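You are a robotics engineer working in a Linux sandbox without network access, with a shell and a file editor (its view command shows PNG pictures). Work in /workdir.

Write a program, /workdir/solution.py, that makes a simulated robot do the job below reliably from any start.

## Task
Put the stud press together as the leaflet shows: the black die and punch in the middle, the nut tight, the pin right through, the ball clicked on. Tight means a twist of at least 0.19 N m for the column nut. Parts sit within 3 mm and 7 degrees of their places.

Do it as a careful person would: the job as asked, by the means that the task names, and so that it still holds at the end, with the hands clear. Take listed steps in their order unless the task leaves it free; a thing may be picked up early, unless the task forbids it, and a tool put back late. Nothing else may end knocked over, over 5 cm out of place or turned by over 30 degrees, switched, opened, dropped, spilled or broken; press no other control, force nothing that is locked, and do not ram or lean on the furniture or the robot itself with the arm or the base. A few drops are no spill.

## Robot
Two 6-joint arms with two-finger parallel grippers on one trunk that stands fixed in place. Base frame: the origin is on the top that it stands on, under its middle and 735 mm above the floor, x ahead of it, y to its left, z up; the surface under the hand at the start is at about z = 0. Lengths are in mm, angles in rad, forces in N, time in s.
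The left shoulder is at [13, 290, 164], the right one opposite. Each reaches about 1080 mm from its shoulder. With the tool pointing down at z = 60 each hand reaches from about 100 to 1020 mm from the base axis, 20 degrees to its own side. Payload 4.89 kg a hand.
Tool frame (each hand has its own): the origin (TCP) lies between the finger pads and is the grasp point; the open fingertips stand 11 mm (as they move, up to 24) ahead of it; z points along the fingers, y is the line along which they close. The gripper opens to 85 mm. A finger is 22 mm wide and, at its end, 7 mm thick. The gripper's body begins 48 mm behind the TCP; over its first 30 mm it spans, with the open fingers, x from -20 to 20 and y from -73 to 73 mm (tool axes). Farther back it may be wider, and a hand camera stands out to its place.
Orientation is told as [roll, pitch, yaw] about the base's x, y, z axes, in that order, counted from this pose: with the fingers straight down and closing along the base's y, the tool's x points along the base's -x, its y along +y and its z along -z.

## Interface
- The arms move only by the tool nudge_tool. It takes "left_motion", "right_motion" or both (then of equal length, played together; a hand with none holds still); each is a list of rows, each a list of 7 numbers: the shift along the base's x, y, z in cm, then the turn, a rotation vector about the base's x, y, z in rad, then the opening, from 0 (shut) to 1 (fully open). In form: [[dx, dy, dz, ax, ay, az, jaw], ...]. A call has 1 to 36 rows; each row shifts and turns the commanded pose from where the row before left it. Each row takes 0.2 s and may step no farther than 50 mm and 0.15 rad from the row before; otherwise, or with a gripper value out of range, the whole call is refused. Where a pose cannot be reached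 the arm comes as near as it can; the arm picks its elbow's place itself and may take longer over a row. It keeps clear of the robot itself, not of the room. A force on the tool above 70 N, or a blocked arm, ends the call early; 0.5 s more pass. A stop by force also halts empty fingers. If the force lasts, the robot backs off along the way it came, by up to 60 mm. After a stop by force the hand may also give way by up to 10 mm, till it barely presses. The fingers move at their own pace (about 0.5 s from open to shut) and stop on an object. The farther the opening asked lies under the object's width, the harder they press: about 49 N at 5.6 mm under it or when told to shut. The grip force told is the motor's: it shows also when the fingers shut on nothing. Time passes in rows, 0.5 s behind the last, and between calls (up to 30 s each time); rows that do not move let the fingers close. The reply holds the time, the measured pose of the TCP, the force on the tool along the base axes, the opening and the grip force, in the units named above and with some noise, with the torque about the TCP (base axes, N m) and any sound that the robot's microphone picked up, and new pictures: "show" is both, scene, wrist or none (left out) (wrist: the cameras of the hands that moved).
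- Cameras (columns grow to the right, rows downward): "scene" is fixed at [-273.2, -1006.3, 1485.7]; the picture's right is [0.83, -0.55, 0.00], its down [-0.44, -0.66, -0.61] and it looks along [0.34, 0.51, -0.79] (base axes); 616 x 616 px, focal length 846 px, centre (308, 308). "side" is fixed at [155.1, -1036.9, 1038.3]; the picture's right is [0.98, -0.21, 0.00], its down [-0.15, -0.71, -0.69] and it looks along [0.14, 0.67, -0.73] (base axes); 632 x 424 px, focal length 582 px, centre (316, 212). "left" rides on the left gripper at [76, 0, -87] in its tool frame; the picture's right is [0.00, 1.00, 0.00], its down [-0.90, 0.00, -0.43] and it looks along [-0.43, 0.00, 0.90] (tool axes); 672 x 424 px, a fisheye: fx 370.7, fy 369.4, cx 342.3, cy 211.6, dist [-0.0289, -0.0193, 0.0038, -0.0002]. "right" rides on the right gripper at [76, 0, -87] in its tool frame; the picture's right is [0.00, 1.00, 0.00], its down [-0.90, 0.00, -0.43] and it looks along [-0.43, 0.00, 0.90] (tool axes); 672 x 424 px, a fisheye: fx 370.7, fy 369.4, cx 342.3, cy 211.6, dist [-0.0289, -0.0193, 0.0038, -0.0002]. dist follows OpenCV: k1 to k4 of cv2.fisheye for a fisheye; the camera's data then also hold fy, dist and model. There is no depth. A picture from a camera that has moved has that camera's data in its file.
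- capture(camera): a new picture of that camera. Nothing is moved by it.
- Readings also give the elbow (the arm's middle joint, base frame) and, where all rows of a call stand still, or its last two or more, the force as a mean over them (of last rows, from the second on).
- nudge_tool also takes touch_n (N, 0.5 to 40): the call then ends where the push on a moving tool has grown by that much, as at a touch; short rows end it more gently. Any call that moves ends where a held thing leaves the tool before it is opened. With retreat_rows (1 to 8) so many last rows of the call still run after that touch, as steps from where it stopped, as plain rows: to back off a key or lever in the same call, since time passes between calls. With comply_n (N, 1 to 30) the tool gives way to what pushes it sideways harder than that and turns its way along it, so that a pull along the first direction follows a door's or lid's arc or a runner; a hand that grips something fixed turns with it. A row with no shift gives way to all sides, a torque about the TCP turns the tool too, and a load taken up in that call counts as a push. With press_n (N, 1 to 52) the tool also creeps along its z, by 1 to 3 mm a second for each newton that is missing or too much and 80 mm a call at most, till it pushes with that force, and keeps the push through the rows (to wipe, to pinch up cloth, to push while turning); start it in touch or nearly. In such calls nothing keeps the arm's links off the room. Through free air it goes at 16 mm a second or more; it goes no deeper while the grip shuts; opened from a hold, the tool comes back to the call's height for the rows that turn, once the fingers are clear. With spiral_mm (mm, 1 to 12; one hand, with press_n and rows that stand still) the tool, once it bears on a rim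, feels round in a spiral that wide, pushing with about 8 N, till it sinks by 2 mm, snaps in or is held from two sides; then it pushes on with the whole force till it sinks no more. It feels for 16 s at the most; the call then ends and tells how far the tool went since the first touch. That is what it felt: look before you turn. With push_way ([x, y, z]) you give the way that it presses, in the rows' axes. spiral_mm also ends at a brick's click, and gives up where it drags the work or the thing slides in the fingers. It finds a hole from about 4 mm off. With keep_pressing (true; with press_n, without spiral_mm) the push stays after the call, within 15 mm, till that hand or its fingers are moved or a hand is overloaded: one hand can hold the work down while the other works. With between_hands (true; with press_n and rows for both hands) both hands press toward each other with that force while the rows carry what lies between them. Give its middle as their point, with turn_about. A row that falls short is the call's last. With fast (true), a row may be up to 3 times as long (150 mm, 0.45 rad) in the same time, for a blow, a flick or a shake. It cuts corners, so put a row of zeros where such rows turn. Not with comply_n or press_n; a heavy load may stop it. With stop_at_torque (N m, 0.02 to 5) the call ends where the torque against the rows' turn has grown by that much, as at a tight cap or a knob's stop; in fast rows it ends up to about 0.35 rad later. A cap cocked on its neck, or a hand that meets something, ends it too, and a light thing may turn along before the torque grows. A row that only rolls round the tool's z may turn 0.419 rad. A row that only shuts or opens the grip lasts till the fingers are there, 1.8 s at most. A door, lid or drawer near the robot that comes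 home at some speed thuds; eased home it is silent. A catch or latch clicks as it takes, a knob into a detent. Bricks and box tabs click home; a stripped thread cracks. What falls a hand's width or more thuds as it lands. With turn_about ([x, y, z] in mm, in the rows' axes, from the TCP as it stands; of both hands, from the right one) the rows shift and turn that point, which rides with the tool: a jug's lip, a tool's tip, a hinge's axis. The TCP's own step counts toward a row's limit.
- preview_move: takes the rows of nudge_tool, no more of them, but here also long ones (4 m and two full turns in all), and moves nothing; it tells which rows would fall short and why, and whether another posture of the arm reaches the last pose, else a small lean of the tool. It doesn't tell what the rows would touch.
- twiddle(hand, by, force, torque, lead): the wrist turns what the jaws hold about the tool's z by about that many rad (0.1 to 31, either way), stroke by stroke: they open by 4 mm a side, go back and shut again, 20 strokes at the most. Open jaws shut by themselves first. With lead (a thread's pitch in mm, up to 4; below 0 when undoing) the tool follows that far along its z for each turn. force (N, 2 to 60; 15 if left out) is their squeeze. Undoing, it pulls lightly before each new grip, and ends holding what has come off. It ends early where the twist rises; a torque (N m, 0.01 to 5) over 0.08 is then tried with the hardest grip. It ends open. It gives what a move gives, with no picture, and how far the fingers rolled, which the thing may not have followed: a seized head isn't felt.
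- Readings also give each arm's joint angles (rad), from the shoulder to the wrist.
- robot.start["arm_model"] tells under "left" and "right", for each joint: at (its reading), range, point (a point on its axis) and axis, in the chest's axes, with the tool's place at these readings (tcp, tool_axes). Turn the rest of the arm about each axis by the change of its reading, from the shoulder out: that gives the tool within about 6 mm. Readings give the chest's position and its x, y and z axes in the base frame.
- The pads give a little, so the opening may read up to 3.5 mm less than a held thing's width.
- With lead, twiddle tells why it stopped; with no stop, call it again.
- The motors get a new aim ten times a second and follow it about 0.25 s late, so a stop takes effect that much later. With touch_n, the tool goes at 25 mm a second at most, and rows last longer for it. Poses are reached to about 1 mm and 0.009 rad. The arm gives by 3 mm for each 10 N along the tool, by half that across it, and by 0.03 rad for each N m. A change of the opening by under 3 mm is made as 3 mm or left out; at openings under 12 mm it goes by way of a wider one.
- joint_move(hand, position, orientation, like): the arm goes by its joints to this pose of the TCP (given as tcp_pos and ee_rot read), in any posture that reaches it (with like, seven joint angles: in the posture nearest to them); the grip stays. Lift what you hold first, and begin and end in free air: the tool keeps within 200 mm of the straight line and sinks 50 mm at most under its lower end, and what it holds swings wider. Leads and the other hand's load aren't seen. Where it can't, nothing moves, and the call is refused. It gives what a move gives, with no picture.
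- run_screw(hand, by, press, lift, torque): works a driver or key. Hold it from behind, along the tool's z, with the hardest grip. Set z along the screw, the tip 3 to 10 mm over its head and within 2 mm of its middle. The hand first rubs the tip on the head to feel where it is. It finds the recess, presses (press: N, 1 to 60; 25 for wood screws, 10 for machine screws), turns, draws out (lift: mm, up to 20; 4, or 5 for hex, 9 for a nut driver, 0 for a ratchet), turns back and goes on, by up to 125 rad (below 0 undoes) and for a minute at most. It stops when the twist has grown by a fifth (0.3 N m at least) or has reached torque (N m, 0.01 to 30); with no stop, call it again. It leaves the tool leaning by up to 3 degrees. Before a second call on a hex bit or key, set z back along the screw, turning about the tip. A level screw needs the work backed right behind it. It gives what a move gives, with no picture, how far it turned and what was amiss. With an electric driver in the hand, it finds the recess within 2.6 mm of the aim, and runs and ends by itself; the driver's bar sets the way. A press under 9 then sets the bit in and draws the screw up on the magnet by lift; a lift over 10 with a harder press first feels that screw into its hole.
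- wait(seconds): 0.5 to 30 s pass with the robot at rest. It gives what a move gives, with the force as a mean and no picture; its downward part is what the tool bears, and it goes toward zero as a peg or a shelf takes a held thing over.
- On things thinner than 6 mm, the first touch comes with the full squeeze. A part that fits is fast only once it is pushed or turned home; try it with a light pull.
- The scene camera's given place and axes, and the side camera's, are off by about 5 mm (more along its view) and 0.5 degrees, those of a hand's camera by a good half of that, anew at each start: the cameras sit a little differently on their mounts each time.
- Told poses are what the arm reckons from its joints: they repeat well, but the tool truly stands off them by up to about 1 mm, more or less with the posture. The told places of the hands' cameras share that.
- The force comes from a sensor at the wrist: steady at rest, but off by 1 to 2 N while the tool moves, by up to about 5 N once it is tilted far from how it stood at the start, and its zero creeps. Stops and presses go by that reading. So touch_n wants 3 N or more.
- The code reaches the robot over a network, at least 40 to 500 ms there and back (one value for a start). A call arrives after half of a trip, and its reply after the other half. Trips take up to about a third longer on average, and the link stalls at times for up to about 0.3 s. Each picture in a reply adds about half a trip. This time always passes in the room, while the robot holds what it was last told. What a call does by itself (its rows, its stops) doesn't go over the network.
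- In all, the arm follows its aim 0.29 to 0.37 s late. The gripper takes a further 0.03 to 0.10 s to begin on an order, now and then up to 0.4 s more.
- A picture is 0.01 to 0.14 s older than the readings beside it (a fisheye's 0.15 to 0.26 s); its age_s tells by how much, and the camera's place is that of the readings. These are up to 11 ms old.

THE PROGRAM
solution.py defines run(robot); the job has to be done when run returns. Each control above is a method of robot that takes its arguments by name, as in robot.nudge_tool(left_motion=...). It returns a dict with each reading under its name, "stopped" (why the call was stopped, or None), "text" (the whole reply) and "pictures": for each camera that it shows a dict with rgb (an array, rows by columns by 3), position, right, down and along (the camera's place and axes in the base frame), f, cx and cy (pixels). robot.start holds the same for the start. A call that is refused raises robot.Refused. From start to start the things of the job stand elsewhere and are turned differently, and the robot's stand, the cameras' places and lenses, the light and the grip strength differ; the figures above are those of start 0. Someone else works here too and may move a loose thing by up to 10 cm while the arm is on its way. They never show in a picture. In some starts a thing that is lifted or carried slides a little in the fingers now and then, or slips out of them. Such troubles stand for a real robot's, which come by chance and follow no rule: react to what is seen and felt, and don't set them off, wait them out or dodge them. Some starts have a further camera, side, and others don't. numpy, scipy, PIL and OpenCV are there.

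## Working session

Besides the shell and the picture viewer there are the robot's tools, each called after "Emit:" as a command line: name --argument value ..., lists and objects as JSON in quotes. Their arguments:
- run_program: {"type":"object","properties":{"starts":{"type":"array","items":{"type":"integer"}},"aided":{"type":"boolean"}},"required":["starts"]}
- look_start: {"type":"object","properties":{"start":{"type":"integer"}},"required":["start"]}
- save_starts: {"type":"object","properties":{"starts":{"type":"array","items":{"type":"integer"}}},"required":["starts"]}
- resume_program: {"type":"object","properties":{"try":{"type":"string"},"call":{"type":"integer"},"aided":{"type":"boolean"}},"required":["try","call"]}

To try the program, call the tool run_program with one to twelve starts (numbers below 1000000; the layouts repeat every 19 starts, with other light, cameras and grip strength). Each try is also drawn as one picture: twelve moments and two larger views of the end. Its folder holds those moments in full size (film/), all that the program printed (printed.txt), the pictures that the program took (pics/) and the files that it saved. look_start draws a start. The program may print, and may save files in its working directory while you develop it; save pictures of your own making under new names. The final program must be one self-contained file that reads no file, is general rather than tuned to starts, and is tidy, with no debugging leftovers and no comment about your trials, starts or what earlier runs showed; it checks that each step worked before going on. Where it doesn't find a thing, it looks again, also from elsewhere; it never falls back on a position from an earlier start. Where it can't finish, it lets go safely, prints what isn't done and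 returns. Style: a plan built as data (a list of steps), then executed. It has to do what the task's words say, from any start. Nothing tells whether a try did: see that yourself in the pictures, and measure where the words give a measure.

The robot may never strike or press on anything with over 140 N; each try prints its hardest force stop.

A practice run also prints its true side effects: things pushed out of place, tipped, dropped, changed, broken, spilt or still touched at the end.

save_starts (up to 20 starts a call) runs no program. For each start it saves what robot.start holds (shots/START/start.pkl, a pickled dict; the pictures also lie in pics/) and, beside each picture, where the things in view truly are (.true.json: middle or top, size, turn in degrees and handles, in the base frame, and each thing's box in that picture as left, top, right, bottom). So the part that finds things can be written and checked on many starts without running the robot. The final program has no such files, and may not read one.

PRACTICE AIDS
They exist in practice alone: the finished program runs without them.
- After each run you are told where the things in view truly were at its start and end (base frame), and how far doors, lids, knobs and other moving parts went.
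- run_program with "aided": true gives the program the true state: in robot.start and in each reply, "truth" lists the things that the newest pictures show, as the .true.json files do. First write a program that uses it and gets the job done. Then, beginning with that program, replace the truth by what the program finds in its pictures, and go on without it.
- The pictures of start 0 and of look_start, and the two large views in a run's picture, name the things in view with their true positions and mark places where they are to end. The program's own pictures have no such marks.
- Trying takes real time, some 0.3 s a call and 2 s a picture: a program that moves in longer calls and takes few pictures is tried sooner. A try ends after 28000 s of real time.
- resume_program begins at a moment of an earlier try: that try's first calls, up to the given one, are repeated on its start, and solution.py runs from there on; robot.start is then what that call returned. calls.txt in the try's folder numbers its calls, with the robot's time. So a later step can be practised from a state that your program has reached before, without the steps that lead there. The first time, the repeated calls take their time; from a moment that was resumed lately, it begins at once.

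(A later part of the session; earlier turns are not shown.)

```bash
cd /workdir; cut -c1-210 runs/015_start1/log.txt | head -110; echo; tail -n 32 runs/015_start0/log.txt | cut -c1-200 | head -14
```

```text
   38 #11 get_bearings [345.6 42.1 0.8] -5.02 [-0.2 -0.5 4.0] [0.5 -3.2 -3.1] cpu1.5
   73 #24 survey ball[507 363 25]/3 nut[442 404 20]/0 lever[469 -168 57]/1 fence[209 162 26]/1 bpunch[376 -269 43]/1 washer[330 385 23]/2 head[373 245 48]/0 spring[505 -297 23]/4 bdie[241 -281 22]/2 punch[356 -
   73 #24 == STEP 0 brass die rss 300
  111 #26 examine brass die ['v023', 'v024'] [291.4 -58.3 24.6] moved 1.86 tilt 0 [0.83] cpu1.0
  111 #26 choose_pick right lean 0 w 21.20 cost 0.40 mid [0.0 -0.0 27.8] rel 0 cpu0.4
  119 #28     like 0.86
  124 #30 reach_in corr [-0.5 -0.3 -0.2] miss [0.2 -0.4 0.1]  cpu0.0
  128 #32 pick_up width 22.10 F [0.0 -0.4 -0.7] cpu0.1
  131 #33 measure_hold v026 d [-0.1 0.4 0.0] rot 0.34 sup 0.84 cpu0.1
  131 #33 line_up drift [-0.6 -0.9 -0.1 -2.5] short 0.00 lean 0 yaw 1.04 cpu0.2
  138 #37     touch off [-0.6 -0.7 12.8] F [-0.8 -0.4 -1.2] w 22.10 stopped in row 6 (right hand): the force on the tool changed 
  146 #38     spiral off [-0.4 -1.5 0.5] F [-0.5 0.4 0.4] w 21.60 stopped in row 3 (right hand): it sank and bears again, or i 
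  149 #40 is_seated True ['v027'] like 0.69 off [-0.2 -0.8 -0.1] drift [-0.6 -0.5 -0.1 -3.1] cpu0.1
  149 #40 == STEP 1 black die rss 300
  162 #42 examine black die ['v028', 'v029'] [241.7 -281.5 24.6] moved 2.55 tilt 0 [0.79] cpu1.0
  162 #42 choose_pick right lean 0 w 21.20 cost 0.70 mid [0.0 -0.0 30.3] rel 0 cpu0.6
  168 #44     like 0.86
  172 #46 reach_in corr [-0.6 -0.5 -0.4] miss [-0.1 -0.3 0.3]  cpu0.0
  177 #48 pick_up width 21.60 F [-0.4 0.1 -0.9] cpu0.1
  181 #49 measure_hold v031 d [-0.7 0.5 1.1] rot -2.13 sup 0.79 cpu0.1
  181 #49 line_up drift [-0.6 -1.0 0.3 -0.7] short 0.00 lean 2 yaw 1.04 cpu0.2
  186 #51     touch off [-0.1 0.2 0.0] F [-0.1 -0.4 1.5] w 21.60 stopped in row 12 (right hand): the force on the tool change 
  190 #53 is_seated True ['v032'] like 0.83 off [-0.3 -0.2 1.0] drift [-0.4 -0.9 0.3 -0.9] cpu0.1
  190 #53 == STEP 2 brass die rss 300
  215 #57 examine brass die [] [448.3 -312.5 33.2] moved 0.00 tilt 8 [0.21] cpu3.2
  249 #69 survey ball[507 363 25]/3 nut[442 404 20]/0 lever[469 -168 57]/1 fence[209 162 26]/1 bpunch[376 -269 42]/0 washer[330 385 23]/2 head[373 245 48]/0 spring[506 -296 21]/0 punch[356 -192 42]/4 pin[450 -2
  262 #71 examine brass die ['v049', 'v050'] [235.5 -193.2 25.7] moved 1.74 tilt 0 [0.81] cpu0.8
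  262 #71 choose_pick right lean 0 w 21.20 cost 0.70 mid [0.0 -0.0 30.3] rel 0 cpu0.3
  268 #73     like 0.76
  272 #75 reach_in corr [-0.6 -0.1 0.1] miss [-0.2 -0.1 -0.9]  cpu0.0
  276 #77 pick_up width 22.10 F [0.0 0.0 -0.7] cpu0.1
  280 #78 measure_hold v052 d [0.5 0.5 -1.9] rot -1.00 sup 0.80 cpu0.1
  280 #78 line_up drift [-0.1 -0.0 0.2 -2.4] short 0.00 lean 1 yaw 1.04 cpu0.2
  283 #80     touch off [-0.0 -0.6 13.5] F [0.0 0.3 -0.4] w 22.10 stopped in row 5 (right hand): the force on the tool changed 
  290 #81     spiral off [-0.5 -2.5 0.4] F [-0.2 0.9 0.4] w 22.10 stopped in row 3 (right hand): it sank and bears again, or i 
  294 #83 is_seated True ['v053'] like 0.80 off [0.1 -1.6 0.1] drift [-0.0 -0.2 0.2 -2.0] cpu0.1
  294 #83 == STEP 3 fence rss 300
  303 #85 examine fence ['v054', 'v055'] [207.7 158.8 28.7] moved 4.31 tilt 0 [0.85] cpu2.2
  303 #85 choose_pick left lean 0 w 14 cost 0.42 mid [26.0 0.0 17.1] rel 0 cpu0.6
  310 #87     like 0.97
  314 #89 reach_in corr [0.3 0.5 -0.1] miss [0.1 -0.2 0.3]  cpu0.0
  320 #91 pick_up width 14.10 F [0.1 0.1 -1.5] cpu0.1
  326 #93 measure_hold v057 d [0.2 -0.2 0.0] rot 0.42 sup 0.87 cpu0.1
  326 #93 line_up drift [-0.4 -1.4 -0.1 4.8] short 0.00 lean 0 yaw -1.57 cpu0.2
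  333 #97     touch off [0.7 -0.0 15.7] F [0.5 -0.6 0.3] w 14.10 stopped in row 6 (left hand): the force on the tool changed  
  338 #98     spiral off [-0.3 -0.1 0.6] F [0.5 1.1 1.3] w 14.10 stopped in row 3 (left hand): it sank and bears again, or is 
  341 #100 is_seated False ['v058'] like 0.00 off [-170.8 117.2 -17.4] drift [-0.5 -1.5 -0.2 5.7] cpu0.0
  349 #102 is_seated True ['v059', 'v060'] like 0.81 off [-0.2 0.2 0.3] drift [-0.6 -2.2 -0.1 4.6] cpu0.1
  349 #102 == STEP 4 head rss 300
  356 #104 examine head ['v061', 'v062'] [372.9 244.8 48.2] moved 0.54 tilt 0 [0.7] cpu3.5
  356 #104 choose_pick left lean 0 w 36.60 cost 0.12 mid [0.3 0.0 30.0] rel 0 cpu0.2
  366 #106     like 0.57
  370 #108 reach_in corr [-0.3 -0.1 0.0] miss [0.6 0.4 -0.5]  cpu0.0
  375 #110 pick_up width 36.80 F [-0.5 0.7 -6.3] cpu0.2
  382 #111 measure_hold v064 d [0.2 0.3 -0.9] rot -0.14 sup 0.57 cpu0.2
  382 #111 line_up drift [0.1 -2.1 0.8 5.7] short 0.00 lean 0 yaw -3.14 cpu0.4
  398 #116     touch off [-0.1 -0.2 -1.4] F [-0.7 0.2 1.5] w 36.80  
  403 #118 is_seated True ['v065'] like 0.57 off [-0.1 0.1 -1.4] drift [0.6 -2.3 0.4 6.5] cpu0.1
  403 #118 == STEP 5 washer rss 300
  414 #120 examine washer ['v066', 'v067'] [329.5 384.5 23.0] moved 0.82 tilt 0 [0.85] cpu0.8
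  414 #120 choose_pick left lean 0 w 33.20 cost 0.40 mid [0.0 0.0 19.6] rel 0 cpu1.2
  420 #122     like 0.87
  424 #124 reach_in corr [-0.3 0.0 0.3] miss [0.2 0.1 0.2]  cpu0.0
  429 #126 pick_up width 33.90 F [0.7 0.3 -0.9] cpu0.1
  433 #127 measure_hold v069 d [-0.4 0.1 0.5] rot -0.27 sup 0.86 cpu0.1
  433 #127 line_up drift [-0.5 -1.8 0.4 5.6] short 2.00 lean 0 yaw -0.78 cpu0.2
  441 #131     touch off [-0.2 0.3 0.2] F [-0.1 0.1 -0.4] w 33.90  
  444 #133 is_seated True ['v070'] like 0.91 off [-0.4 0.0 -0.9] drift [-0.6 -1.7 0.7 5.2] cpu0.1
  444 #133 == STEP 6 nut rss 300
  452 #135 examine nut ['v071', 'v072'] [441.8 403.7 19.4] moved 1.15 tilt 0 [0.75] cpu0.9
  452 #135 choose_pick left lean 0 w 30 cost 0.40 mid [-0.0 0.0 20.6] rel 0 cpu0.2
  459 #137     like 0.66
  463 #139 reach_in corr [-0.7 -0.1 -0.0] miss [-0.0 0.2 0.5]  cpu0.0
  468 #141 pick_up width 30.10 F [0.4 -0.2 -1.4] cpu0.1
  472 #142 measure_hold v074 d [-3.9 -0.0 3.8] rot -6.91 sup 0.64 cpu0.1
  474 #143 measure_hold v075 d [-0.7 -0.1 2.1] rot 3.08 sup 0.68 cpu0.1
  474 #143 line_up drift [-0.9 -1.7 0.8 5.1] short 8.30 lean 4 yaw -0.79 cpu0.4
  481 #147     touch off [0.4 0.2 0.1] F [0.3 0.1 0.4] w 30.10 stopped in row 7 (left hand): the force on the tool changed  
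  481 #148     heard thud
  485 #149 is_seated False ['v076'] like 0.24 off [-0.0 -0.0 1.7] drift [-0.9 -1.9 0.8 6.6] cpu0.1
  492 #151 is_seated False ['v077', 'v078'] like 0.14 off [0.4 0.3 8.0] drift [-0.6 -2.2 0.2 4.0] cpu0.1
  545 #161 examine nut ['v084', 'v085', 'v086'] [355.6 53.4 76.9] moved 2.78 tilt 14 [0.42] cpu3.9
  545 #161 examine nut ['v084', 'v085', 'v086'] [355.6 53.4 76.9] moved 94.68 tilt 14 [0.42] cpu7.1
  545 #161 examine nut ['v084', 'v085', 'v086'] [355.6 53.4 76.9] moved 139.59 tilt 14 [0.42] cpu8.5
  545 #161 choose_pick NONE cpu40.1
  616 #168 examine nut ['v091', 'v092'] [436.2 209.9 13.2] moved 16.86 tilt 0 [0.55] cpu1.5
  616 #168 examine nut ['v091', 'v092'] [436.2 209.9 13.2] moved 187.22 tilt 0 [0.55] cpu7.9
  616 #168 choose_pick NONE cpu0.9
  634 #171 examine nut ['v093', 'v094', 'v095'] [436.1 209.9 19.1] moved 5.91 tilt 0 [0.43] cpu3.1
  634 #171 choose_pick left lean 0 w 30 cost 0.40 mid [-0.0 0.0 20.6] rel 0 cpu0.1
  641 #173     like 0.55
  645 #175 reach_in corr [-0.6 0.2 -0.3] miss [-0.1 0.7 0.3]  cpu0.0
  650 #177 pick_up width 30.70 F [0.9 0.9 0.0] cpu0.1
  653 #178 measure_hold v097 d [0.6 -0.4 -0.5] rot -8.15 sup 0.57 cpu0.1
  656 #179 measure_hold v098 d [-1.3 -0.0 2.8] rot 1.39 sup 0.57 cpu0.1
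  656 #179 line_up drift [-1.0 -2.0 0.7 7.8] short 8.30 lean 7 yaw -0.78 cpu0.4
  662 #183     touch off [-0.0 -0.5 -3.5] F [1.1 0.1 -0.1] w 30.70  
  666 #185 is_seated True ['v099'] like 0.42 off [0.3 -0.4 7.8] drift [-1.1 -2.2 0.8 9.1] cpu0.1
  670 #187     like 0.42
  674 #189 reach_in corr [-0.8 -1.2 0.8] miss [-0.3 -0.2 -0.1]  cpu0.0
  739 #190     screw [457.3 39.4 190.7] None
  802 #191     screw [458.1 40.4 191.6] None
  864 #192     screw [458.3 40.5 190.6] None
  926 #193     screw [458.1 40.5 191.0] None
  989 #194     screw [458.2 39.9 191.2] None
 1051 #195     screw [459.2 39.5 190.6] None
 1066 #199 is_seated True ['v101', 'v102'] like 0.32 off [0.6 0.0 7.8] drift [-0.2 -1.3 0.1 1.9] cpu0.1
 1071 #201     like 0.32
 1075 #203 reach_in corr [-0.6 -1.2 1.3] miss [-0.5 -0.6 0.1]  cpu0.0
 1140 #204     screw [457.6 40.1 191.8] None

  175 #53 choose_pick right lean 15 w 21.20 cost 0.70 mid [2.5 -0.0 29.9] rel 15 cpu0.9
  179 #55     like 0.82
  183 #57 reach_in corr [-0.2 1.0 0.3] miss [0.2 -0.5 -0.4]  cpu0.0
  187 #59 pick_up width 21.60 F [0.0 -0.8 -1.3] cpu0.1
  191 #60 measure_hold v036 d [-1.6 -0.6 -0.8] rot -0.73 sup 0.75 cpu0.1
  191 #60 line_up drift [0.1 -0.3 -0.0 -0.1] short 0.00 lean 14 yaw 0.78 cpu0.2
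  196 #62     touch off [0.3 0.6 -0.1] F [-0.1 -0.8 0.8] w 21.60 stopped in row 12 (right hand): the force on the tool change 
  199 #64 is_seated True ['v037'] like 0.92 off [0.1 0.5 -0.3] drift [0.5 -0.2 -0.1 -0.8] cpu0.1
  199 #64 == STEP 3 fence rss 302
  207 #66 examine fence ['v038', 'v039'] [207.4 226.7 28.3] moved 0.61 tilt 0 [0.85] cpu1.6
  207 #66 choose_pick left lean 0 w 14 cost 0.57 mid [-26.0 0.0 24.1] rel 0 cpu0.5
  213 #68     like 0.92
  216 #70 reach_in corr [0.3 0.3 0.3] miss [-0.0 -0.2 -0.5]  cpu0.0
  221 #72 pick_up width 14.00 F [-0.3 -0.4 -0.7] cpu0.1
```

```bash
cd /workdir; wc -l src/*.py dev/x_log.py; ls runs | tail -8
```

```text
   300 src/a_geometry.py
   186 src/b_models.py
   214 src/c_arm.py
   189 src/d_vision.py
   217 src/e_finder.py
   216 src/f_cell.py
   166 src/g_scene.py
   142 src/h_grips.py
   225 src/i_actions.py
    99 src/j_plan.py
   102 dev/x_log.py
  2056 total
013_start5
013_start7
013_start8
013_start9
014_start1
014_start13
015_start0
015_start1
```

```bash
cd /workdir; cat src/a_geometry.py src/b_models.py
```

```text
"""Assembles the stud press.  Lengths are in mm, angles in rad, forces in N; poses are 4 x 4 matrices."""
import copy
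import itertools
import math
from collections import Counter
from contextlib import suppress
from dataclasses import dataclass, replace
from functools import cached_property, lru_cache
from typing import Callable

import cv2
import numpy as np
from scipy import ndimage
from scipy.optimize import least_squares
from scipy.spatial.transform import Rotation

# ---------------------------------------------------------------- geometry

X, Y, Z = np.eye(3)
DOWN = np.diag([-1.0, 1.0, -1.0])
HANDS = ("left", "right")


def norm(v):
    v = np.asarray(v)
    return np.sqrt(np.einsum("...i,...i", v, v))


def unit(v):
    v = np.asarray(v, float)
    return v / np.maximum(norm(v), 1e-12)[..., None]


def cross(a, b):
    a, b = np.asarray(a), np.asarray(b)
    return a[..., [1, 2, 0]] * b[..., [2, 0, 1]] - a[..., [2, 0, 1]] * b[..., [1, 2, 0]]


def turn(rotvec):
    return cv2.Rodrigues(np.asarray(rotvec, float))[0]


def rotvec_of(rotation):
    return Rotation.from_matrix(rotation).as_rotvec()


def angle_between(a, b):
    return math.acos(float(np.clip(unit(a) @ unit(b), -1, 1)))


def turn_onto(a, b):
    """The shortest turn that takes direction a to direction b."""
    axis = cross(a, b)
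    if norm(axis) < 1e-9:
        axis = cross(a, X if abs(unit(a)[0]) < 0.9 else Y)
    return turn(unit(axis) * angle_between(a, b))


def pose(position=(0, 0, 0), rotation=np.eye(3)):
    matrix = np.eye(4)
    matrix[:3, :3], matrix[:3, 3] = rotation, position
    return matrix


def inverse(matrix):
    return pose(-matrix[:3, :3].T @ matrix[:3, 3], matrix[:3, :3].T)


def apply(matrix, points):
    return np.asarray(points, float) @ matrix[:3, :3].T + matrix[:3, 3]


def shifted(matrix, shift):
    return pose(matrix[:3, 3] + shift, matrix[:3, :3])


def backed(tool, distance):
    return shifted(tool, -distance * tool[:3, 2])


def turned(matrix, rotation, about):
    return pose(about + rotation @ (matrix[:3, 3] - about), rotation @ matrix[:3, :3])


def heading(direction):
    return math.atan2(direction[1], direction[0])


def circle(count):
    angles = (np.arange(count) + 0.5) * 2 * np.pi / count
    return np.stack([np.cos(angles), np.sin(angles), 0 * angles], axis=1)


def steps(half, spacing):
    """Evenly spread values between -half and half."""
    count = max(1, round(2 * half / spacing))
    return ((np.arange(count) + 0.5) * 2 / count - 1) * half


def sphere(count):
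    """Evenly spread directions."""
    height, angle = steps(1, 2 / count), np.arange(count) * np.pi * (3 - math.sqrt(5))
    return np.stack([np.cos(angle) * np.sqrt(1 - height ** 2), np.sin(angle) * np.sqrt(1 - height ** 2), height], 1)


BOX, ROD, BALL = 0, 2, 3  # how many of a solid's axes are round


@dataclass
class Solid:
    """A box, a rod (along its own z) or a ball; `half` holds its half sizes."""
    form: int
    frame: np.ndarray
    half: np.ndarray
    paint: str

    def surface(self, spacing):
        """Points and outward normals all over the solid."""
        half, patches = self.half, []
        if self.form == BALL:
            normals = sphere(round(4 * np.pi * half[0] ** 2 / spacing ** 2))
            patches.append((normals * half[0], normals))
        if self.form == ROD:
            ring = circle(max(6, round(2 * np.pi * half[0] / spacing)))
            patches += [(ring * half[0] + Z * height, ring) for height in steps(half[2], spacing)]
        for k, sign in itertools.product(range(self.form, 3), (-1, 1)):
            lines = [[sign * half[k]] if j == k else steps(half[j], spacing) for j in range(3)]
            points = np.array(list(itertools.product(*lines)))
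            points = points[norm(points[:, :self.form]) <= half[0]]
            patches.append((points, np.tile(sign * np.eye(3)[k], (len(points), 1))))
        points, normals = map(np.concatenate, zip(*patches))
        return apply(self.frame, points), normals @ self.frame[:3, :3].T

    def edges(self, spacing):
        """Points and tangents of the sharp edges, as a list of pairs."""
        rotation, half, edges = self.frame[:3, :3], self.half, []
        if self.form == ROD:
            edges = [rim(apply(self.frame, Z * end), rotation[:, 2], half[0], spacing) for end in (-half[2], half[2])]
        if self.form == BOX:
            for k, u, v in itertools.product(range(3), (-1, 1), (-1, 1)):
                points = np.roll([0, u, v], k) * half + steps(half[k], spacing)[:, None] * np.eye(3)[k]
                edges.append((apply(self.frame, points), np.tile(rotation[:, k], (len(points), 1))))
        return edges

    def contours(self, eye, spacing):
        """Like the edges, for the lines along which a round solid turns away from the eye."""
        centre, axis, radius = self.frame[:3, 3], self.frame[:3, 2], self.half[0]
        sight = eye - centre - (axis * ((eye - centre) @ axis) if self.form == ROD else 0)
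        if self.form == BOX or norm(sight) < 1.2 * radius:
            return []
        sine, sight = radius / norm(sight), unit(sight)
        centre, radius = centre + sight * radius * sine, radius * math.sqrt(1 - sine * sine)
        if self.form == BALL:
            return [rim(centre, sight, radius, spacing)]
        line, aside = centre + steps(self.half[2], spacing)[:, None] * axis, radius * cross(axis, sight)
        return [(line + sign * aside, np.tile(axis, (len(line), 1))) for sign in (-1, 1)]


def rim(centre, normal, radius, spacing):
    ring, rotation = circle(max(12, round(2 * np.pi * radius / spacing))), turn_onto(Z, normal)
    return centre + radius * ring @ rotation.T, cross(Z, ring) @ rotation.T


def box(x, y, z, paint=""):
    low, high = np.sort(np.array([x, y, z], float)).T
    return Solid(BOX, pose((low + high) / 2), (high - low) / 2, paint)


def beam(start, end, half_x, half_y, paint="", form=BOX):
    start, end = np.array(start, float), np.array(end, float)
    frame = pose((start + end) / 2, turn_onto(Z, end - start))
    return Solid(form, frame, np.array([half_x, half_y, norm(end - start) / 2]), paint)


def rod(start, end, radius, paint=""):
    return beam(start, end, radius, radius, paint, ROD)


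def post(z, radius, paint="", at=(0, 0)):
    return rod((*at, z[0]), (*at, z[1]), radius, paint)


def ball(centre, radius, paint=""):
    return Solid(BALL, pose(centre), np.full(3, float(radius)), paint)


@dataclass
class Bulk:
    """Many solids in arrays, for distances and rays."""
    centre: np.ndarray
    axes: np.ndarray
    half: np.ndarray
    flat: np.ndarray

    @staticmethod
    def of(solids):
        frames = np.array([solid.frame for solid in solids])
        return Bulk(frames[:, None, :3, 3], frames[:, :3, :3], np.array([[solid.half] for solid in solids]),
                    np.array([[np.arange(3) >= solid.form] for solid in solids]))

    def __add__(self, other):
        return Bulk(*(np.concatenate(pair) for pair in zip(vars(self).values(), vars(other).values())))

    def __getitem__(self, which):
        return Bulk(*(values[which] for values in vars(self).values()))

    def at(self, placing):
        return Bulk(apply(placing, self.centre), placing[:3, :3] @ self.axes, self.half, self.flat)

    def near(self, point, reach):
        return self[self.distances(point[None])[:, 0] < reach]

    def distances(self, points):
        """Signed distances, a row for each solid."""
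        local = np.abs((points - self.centre) @ self.axes)
        over = np.where(self.flat, local - self.half, -1e6)
        radial = norm(local * ~self.flat) - self.half[..., 0]
        over[..., 0] = np.where(self.flat[..., 0], over[..., 0], radial)
        deepest = np.maximum(np.maximum(over[..., 0], over[..., 1]), over[..., 2])
        return norm(np.maximum(over, 0)) + np.minimum(deepest, 0)

    def distance(self, points):
        return self.distances(points).min(0, initial=1e3)

    def hit(self, origins, directions, shrink=0.0):
        """How far each ray runs until it is inside a solid; infinite where it meets none."""
        start, way, half = (origins - self.centre) @ self.axes, directions @ self.axes, self.half - shrink
        rate = 1 / np.where(np.abs(way) < 1e-9, 1e-9, way)
        middle, span = -start * rate, np.where(self.flat, half * np.abs(rate), np.inf)
        start, way = start * ~self.flat, way * ~self.flat
        a, b = norm(way) ** 2 + 1e-12, np.einsum("...i,...i", start, way)
        root = np.sqrt(np.maximum(b * b - a * (norm(start) ** 2 - half[..., 0] ** 2), 0))
        near, far = np.maximum((-b - root) / a, 0), (root - b) / a
        for k in range(3):
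            near, far = np.maximum(near, middle[..., k] - span[..., k]), np.minimum(far, middle[..., k] + span[..., k])
        return np.where(near < far, near, np.inf).min(0, initial=np.inf)


class Shape:
    """A rigid body made of solids.  `holes` are (centre, normal, radius) of the holes in its faces."""

    def __init__(self, solids, holes=(), spacing=2.5):
        self.solids, self.holes, self.spacing = solids, holes, spacing
        self.bulk = Bulk.of(solids)

    @cached_property
    def sharp(self):
        edges = [rim(np.array(centre, float), normal, radius, self.spacing) for centre, normal, radius in self.holes]
        edges += [edge for solid in self.solids for edge in solid.edges(self.spacing)]
        return tuple(map(np.concatenate, zip((np.zeros((0, 3)),) * 2, *edges)))

    @cached_property
    def faces(self):
        """Points and normals of the outer surface, and the number of the solid that each lies on."""
        patches = [solid.surface(self.spacing) for solid in self.solids]
        points, normals = map(np.concatenate, zip(*patches))
        owners = np.repeat(range(len(patches)), [len(patch[0]) for patch in patches])
        outer = self.bulk.distance(points + 0.2 * normals) > 0
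        return points[outer], normals[outer], owners[outer]

    def painted(self, paint):
        """The faces of the solids in this paint."""
        chosen = np.array([solid.paint == paint for solid in self.solids])[self.faces[2]]
        return [values[chosen] for values in self.faces]

    @cached_property
    def skin(self):
        return np.concatenate([self.faces[0], self.sharp[0]])

    @cached_property
    def centre(self):
        return (self.skin.min(0) + self.skin.max(0)) / 2

    @cached_property
    def radius(self):
        return norm(self.skin - self.centre).max()

    @cached_property
    def patches(self):
        """The skin in coarse cells: their centres, their radius and the cell of each point."""
        cells, groups = np.unique(np.round(self.skin / 24), axis=0, return_inverse=True)
        return cells * 24, 12 * math.sqrt(3), groups.ravel()

    def outline(self, eye):
        """Points and tangents of the edges and contours that the shape does not hide from the eye."""
        edges = [self.sharp] + [edge for solid in self.solids for edge in solid.contours(eye, self.spacing)]
        points, tangents = map(np.concatenate, zip(*edges))
        free = np.isinf(self.bulk.hit(points, unit(eye - points), 0.25))
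        return points[free], tangents[free]


def gap(shape, placing, obstacles, enough=30.0):
    """The shape's distance from the obstacles, if it is less than `enough`."""
    near = obstacles.near(apply(placing, shape.centre), shape.radius + enough)
    centres, radii, groups = shape.patches
    distances = near.distances(apply(placing, centres)) - radii
    close = distances < enough
    if not close.any():
        return enough
    return min(enough, near[close.any(1)].distance(apply(placing, shape.skin[close.any(0)[groups]])).min())
# ---------------------------------------------------------------- the kit
# The bench frame stands on the table under the middle die seat: x towards the column, y to the left, z up.
# Each part's own frame is turned like the bench frame once the part is fitted.

BOARD_TOP = 11.0
STATIONS = (52.0, 0.0, -52.0)
COLUMN_X, PIVOT_X, HANDLE_X = 112.7, 56.0, -24.5
HOLDER_ROWS = (-170, -235, -300)
SIDES = (-1, 1)

BASE_SHAPE = Shape(
    [box((-29.5, 138.8), (-98.9, 98.9), (BOARD_TOP, 28), "green"),
     box((COLUMN_X - 17.3, COLUMN_X + 17.3), (-17.3, 17.3), (28, 87), "green"),
     box((COLUMN_X - 9.6, COLUMN_X + 9.6), (-9.6, 9.6), (87, 153.5)),
     post((153.5, 175), 3.9, at=(COLUMN_X, 0))]
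    + [post((28, 44.5), 13.9, at=(0, y)) for y in STATIONS]
    + [post((28, 45), 2.6, at=(33, 72 * side)) for side in SIDES],
    [((0, y, 44.5), Z, 4.6) for y in STATIONS], spacing=4)
BOARD = Shape([box((-140, 187), (-417, 418), (0, BOARD_TOP))], spacing=20)
HOLDERS = Bulk.of(
    [post((BOARD_TOP, top), radius, at=(x, y)) for y in HOLDER_ROWS
     for x, radius, top in ((-110, 11.8, 26), (-49.5, 4, 21), (10, 11.8, 41))]
    + [box((x - 2.7, x + 2.7), (-334, -304), (BOARD_TOP, 29)) for x in (97.4, 112.3)]
    + [box((100, 110), (-334, -304), (BOARD_TOP, 23)), box((98, 112), (-360, -351), (BOARD_TOP, 16.5))]
    + [box((-36, 4), (y - 2.8, y + 2.8), (BOARD_TOP, 19)) for y in (337, 352.5)]
    + [box((x - 3, x + 3), (228, 290), (BOARD_TOP, 19)) for x in (-110, -90)])
ROOM = Bulk.of([
    box((-420, 440), (-680, 630), (-50, 0)),  # table
    box((432, 900), (-1500, 1500), (-50, 1500)),  # wall ahead
    box((-1500, 900), (622, 1000), (-50, 1500)),  # wall to the left
    box((370, 440), (-1500, -520), (120, 260)),  # window sill
    box((-115, 230), (-820, -553), (0, 90)),  # bin
    beam((236, 40, -9), (393, 40, 262), 15, 218),  # leaflet
    box((290, 440), (-178, 258), (0, 110))])  # its prop
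CAMERA_POLE = Bulk.of([post((0, 90), 52), box((-80, 85), (-35, 35), (75, 130)), rod((10, 0, 120), (-190, 0, 900), 30)])


def die_shape(paint):
    return Shape([post((0, 14), 4.0, paint), post((14, 25.6), 10.6, paint)], spacing=2)


def punch_shape(paint):
    return Shape([post((0, 52), 4.1, paint), post((52, 63.6), 9.5, paint)], spacing=2)


FENCE_SHAPE = Shape([box((-7, 7), (-85.8, 85.8), (0, 33.5), "grey")],
                    [((0, 72 * side, z), Z, 3.1) for side in SIDES for z in (0, 33.5)], spacing=3)
HEAD_SHAPE = Shape(
    [box((-13.9, 13.9), (-69.8, 69.8), (0, 14.8), "grey"),
     box((13.9, COLUMN_X - 17.9), (-17.7, 17.7), (0, 14.8), "grey"),
     box((44.1, 71.6), (-10.3, 10.3), (14.8, 51.2), "grey")]
    + [post((14.8, 18), 11.4, "grey", at=(0, y)) for y in STATIONS]
    + [box((44.1, 71.6), (10.3 * side, 18.3 * side), (14.8, 72.6), "grey") for side in SIDES]
    + [box((COLUMN_X - 17.9, COLUMN_X + 17.9), (10.7 * side, 17.9 * side), (0, 69.3), "grey") for side in SIDES]
    + [box((COLUMN_X + 10.7 * side, COLUMN_X + 17.9 * side), (-10.7, 10.7), (0, 69.3), "grey") for side in SIDES],
    [((0, y, 18), Z, 9.2) for y in STATIONS] + [((PIVOT_X, 18.3 * side, 60.8), Y, 4.4) for side in SIDES], spacing=3)
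WASHER_SHAPE = Shape([post((0, 6.4), 16.6, "black")], [((0, 0, z), Z, 4.2) for z in (0, 6.4)], spacing=2)
NUT_SHAPE = Shape([post((0, 14.7), 15.3, "grey")], [((0, 0, z), Z, 3.9) for z in (0, 14.7)], spacing=2)
SPRING_SHAPE = Shape([post((0, 23.4), 8.0, "blue")], spacing=2)
LEVER_SHAPE = Shape(
    [box((-7.2, 7.2), (-65.1, 65.1), (0, 12.3), "red"), box((7.2, 66.7), (-8.8, 8.8), (0, 17.7), "red"),
     rod((10, 0, 16), (HANDLE_X, 0, 59.5), 5, "red"), post((59.5, 79), 5, "red", at=(HANDLE_X, 0)),
     post((79, 92.3), 4.1, at=(HANDLE_X, 0))],
    [((PIVOT_X, 8.8 * side, 9.2), Y, 4.0) for side in SIDES], spacing=3)
PIN_SHAPE = Shape([post((0, 42), 3.8), post((42, 59.5), 10.1, "yellow")], spacing=2)
KNOB_FLAT = 13.3  # from the ball's centre to the flat round its hole
KNOB_SHAPE = Shape([ball((0, 0, KNOB_FLAT), 15.4, "black")], spacing=2)


def leaning(*angles):
    """Directions that lean from z by these angles."""
    return [(math.sin(angle), 0, math.cos(angle)) for angle in angles]


def half_turn(axis, about):
    return turned(np.eye(4), turn(np.pi * axis), np.array(about, float))


def pinches(across, width, *centres):
    """Places where the fingers can take a part, as (middle, closing direction, width)."""
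    return [(np.array(centre, float), across, width) for centre in centres]


def girths(width, *heights):
    return pinches(X, width, *(Z * height for height in heights))


@dataclass(eq=False)
class Kind:
    """A sort of part.  `rests` and `falls` are its directions that may point up: as laid out, and after a fall."""
    name: str
    shape: Shape
    paint: str
    rests: list
    falls: list
    pinches: list  # the best first
    round: bool = True  # it is the same however it is turned about its z
    twins: tuple = ()  # other turns that leave it the same

    @cached_property
    def symmetries(self):
        spins = np.arange(0, 2 * np.pi, np.pi / 12) if self.round else [0]
        return np.array([twin @ pose(rotation=turn(Z * spin)) for twin in (np.eye(4), *self.twins) for spin in spins])

    def apart(self, one, other):
        """How far points of the part lie from each other in these two poses."""
        ends = self.shape.centre + self.shape.radius * (np.array([Z, -Z]) if self.round else np.array([X, -X, Y, -Y, Z]))
        return min(norm(apply(one, ends) - apply(other @ twin, ends)).max() for twin in (np.eye(4), *self.twins))

    @cached_property
    def probes(self):
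        return self.shape.skin[::1 + len(self.shape.skin) // 700]

    def gaps(self, placing, others, points=None):
        """How far points of the part's skin are from the others; a thin stem may stand in anything round."""
        points = self.probes if points is None else points
        others = others.near(apply(placing, self.shape.centre), self.shape.radius + 15)
        distances = others.distances(apply(placing, points))
        distances[np.ix_(~others.flat[:, 0, 0], (norm(points[:, :2]) < 5) & self.round)] = 1e3
        return distances.min(0, initial=30)

    def overlaps(self, placing, others):
        points, normals, _ = self.shape.faces
        return self.gaps(placing, others, (points - 2.5 * normals)[::5]).min() < -1.5

    def misfit(self, placing, others):
        """How far the part, in this pose, would be from resting on the others without tipping."""
        gaps = self.gaps(placing, others)
        feet = apply(placing, self.probes[gaps < max(gaps.min(), 0) + 3]) - apply(placing, self.probes.mean(0))
        return abs(gaps.min()) + 0.3 * max(0, -(feet @ circle(12).T).max(0).min() - 2)


UP, OVER = (0, 0, 1), (0, 0, -1)
BASE = Kind("base", BASE_SHAPE, "green", [UP], [], [], False)
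BRASS_DIE, BLACK_DIE = (
    Kind(f"{name} die", die_shape(paint), paint, [UP, *leaning(1.12, 1.57)], [OVER], girths(21.2, 20, 22.5) + girths(8, 5))
    for name, paint in (("brass", "yellow"), ("black", "black")))
BRASS_PUNCH, BLACK_PUNCH = (
    Kind(f"{name} punch", punch_shape(paint), paint, [UP, *leaning(1.47)], [OVER, *leaning(1.25, 1.7)],
         girths(19, 57, 60) + girths(8.2, 30))
    for name, paint in (("brass", "yellow"), ("black", "black")))
FENCE = Kind(
    "fence", FENCE_SHAPE, "grey", [UP, (0, 0.12, 1), (1, 0, 0), (1, 0.12, 0)], [(0, 0.3, 1), (1, 0.3, 0)],
    pinches(X, 14, (0, 0, 22), (0, 26, 22)) + pinches(Z, 33.5, (0, 32, 16.75)), False,
    (half_turn(X, (0, 0, 16.75)), half_turn(Y, (0, 0, 16.75)), half_turn(Z, (0, 0, 0))))
HEAD = Kind(
    "head", HEAD_SHAPE, "grey", [UP],
    [OVER, (-1, 0, 0), (0.7, 0, -0.7), *map(tuple, Z + 0.13 * circle(6)),
     *((x, y * side, z) for side in SIDES for x, y, z in ((0, 0.77, -0.64), (-0.41, 0.91, 0)))],
    pinches(Y, 36.6, (58, 0, 56), (58, 0, 14)), False)
WASHER = Kind("washer", WASHER_SHAPE, "black", [UP, *leaning(0.4)], leaning(0.8, 1.57), girths(33.2, 3.2),
              twins=(half_turn(X, (0, 0, 3.2)),))
NUT = Kind("nut", NUT_SHAPE, "grey", [UP, *leaning(0.33, 0.63, 0.94, 1.57)], [],
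           girths(30, 8) + pinches(Z, 14.7, (9, 0, 7.35)), twins=(half_turn(X, (0, 0, 7.35)),))
SPRING = Kind("spring", SPRING_SHAPE, "blue", [UP, *leaning(1.57)], leaning(0.5, 1.05), girths(16, 15, 19),
              twins=(half_turn(X, (0, 0, 11.7)),))
LEVER = Kind(
    "lever", LEVER_SHAPE, "red", [UP, *map(tuple, Z + 0.25 * circle(6))],
    [(0.94, 0, 0.35), (-0.65, 0, -0.76), (-1, 0, 0),
     *((x, y * side, z) for side in SIDES for x, y, z in ((-0.5, 0.59, -0.63), (0.44, 0.76, -0.47), (-0.69, 0.73, 0)))],
    pinches(Y, 17.6, (25, 0, 10), (52, 0, 9)) + pinches(X, 14.4, (0, 32, 6), (0, -32, 6)), False)
PIN = Kind("pin", PIN_SHAPE, "yellow", leaning(1.57, 1.42), [OVER, *leaning(1.15, 1.9)], girths(20.2, 52) + girths(7.6, 22))
KNOB = Kind("ball", KNOB_SHAPE, "black", [UP], [], girths(30.8, KNOB_FLAT))


def fingertip(width):
    """How far the fingertips stand ahead of the TCP at this opening."""
    return math.sqrt(57.15 ** 2 - (width / 2 - 4.9) ** 2) - 32.3


@lru_cache(maxsize=None)
def gripper(width):
    """The hand in its tool frame, opened to this width: (the fingers' ends, the rest)."""
    tip, inner, ends = fingertip(width), width / 2, []
    rest = [box((-16, 16), (-34, 34), (-100, -48)), post((-200, -94), 38), box((-56, -30), (-18, 18), (-119, -79)),
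            beam((36, 0, -122), (70, 0, -104), 6, 12), beam((88, 0, -112), (76, 0, -88), 14, 22)]
    for side in SIDES:
        ends += [box((-11, 11), (side * inner, side * (inner + 7.3)), (tip - 37, tip)),
                 box((-11, 11), (side * (inner + 7.3), side * (inner + 12.5)), (tip - 37, tip - 7))]
        knuckle = np.array([0, side * (51 + 0.09 * width), -63 - 0.29 * width])
        rest += [box((-14, 14), (side * (inner + 1), side * (inner + 15)), (tip - 46, tip - 31)),
                 box((-14.5, 14.5), (side * (inner + 7), side * (inner + 31)), (tip - 60, tip - 43)),
                 beam((0, side * (inner + 24), tip - 52), knuckle, 17, 9),
                 beam(knuckle, (0, side * 28, -85), 17, 10),
                 beam((0, side * (inner + 7), tip - 44), (0, side * 13, -75), 19.5, 6)]
    return Shape(ends, spacing=4), Shape(rest, spacing=9)
```

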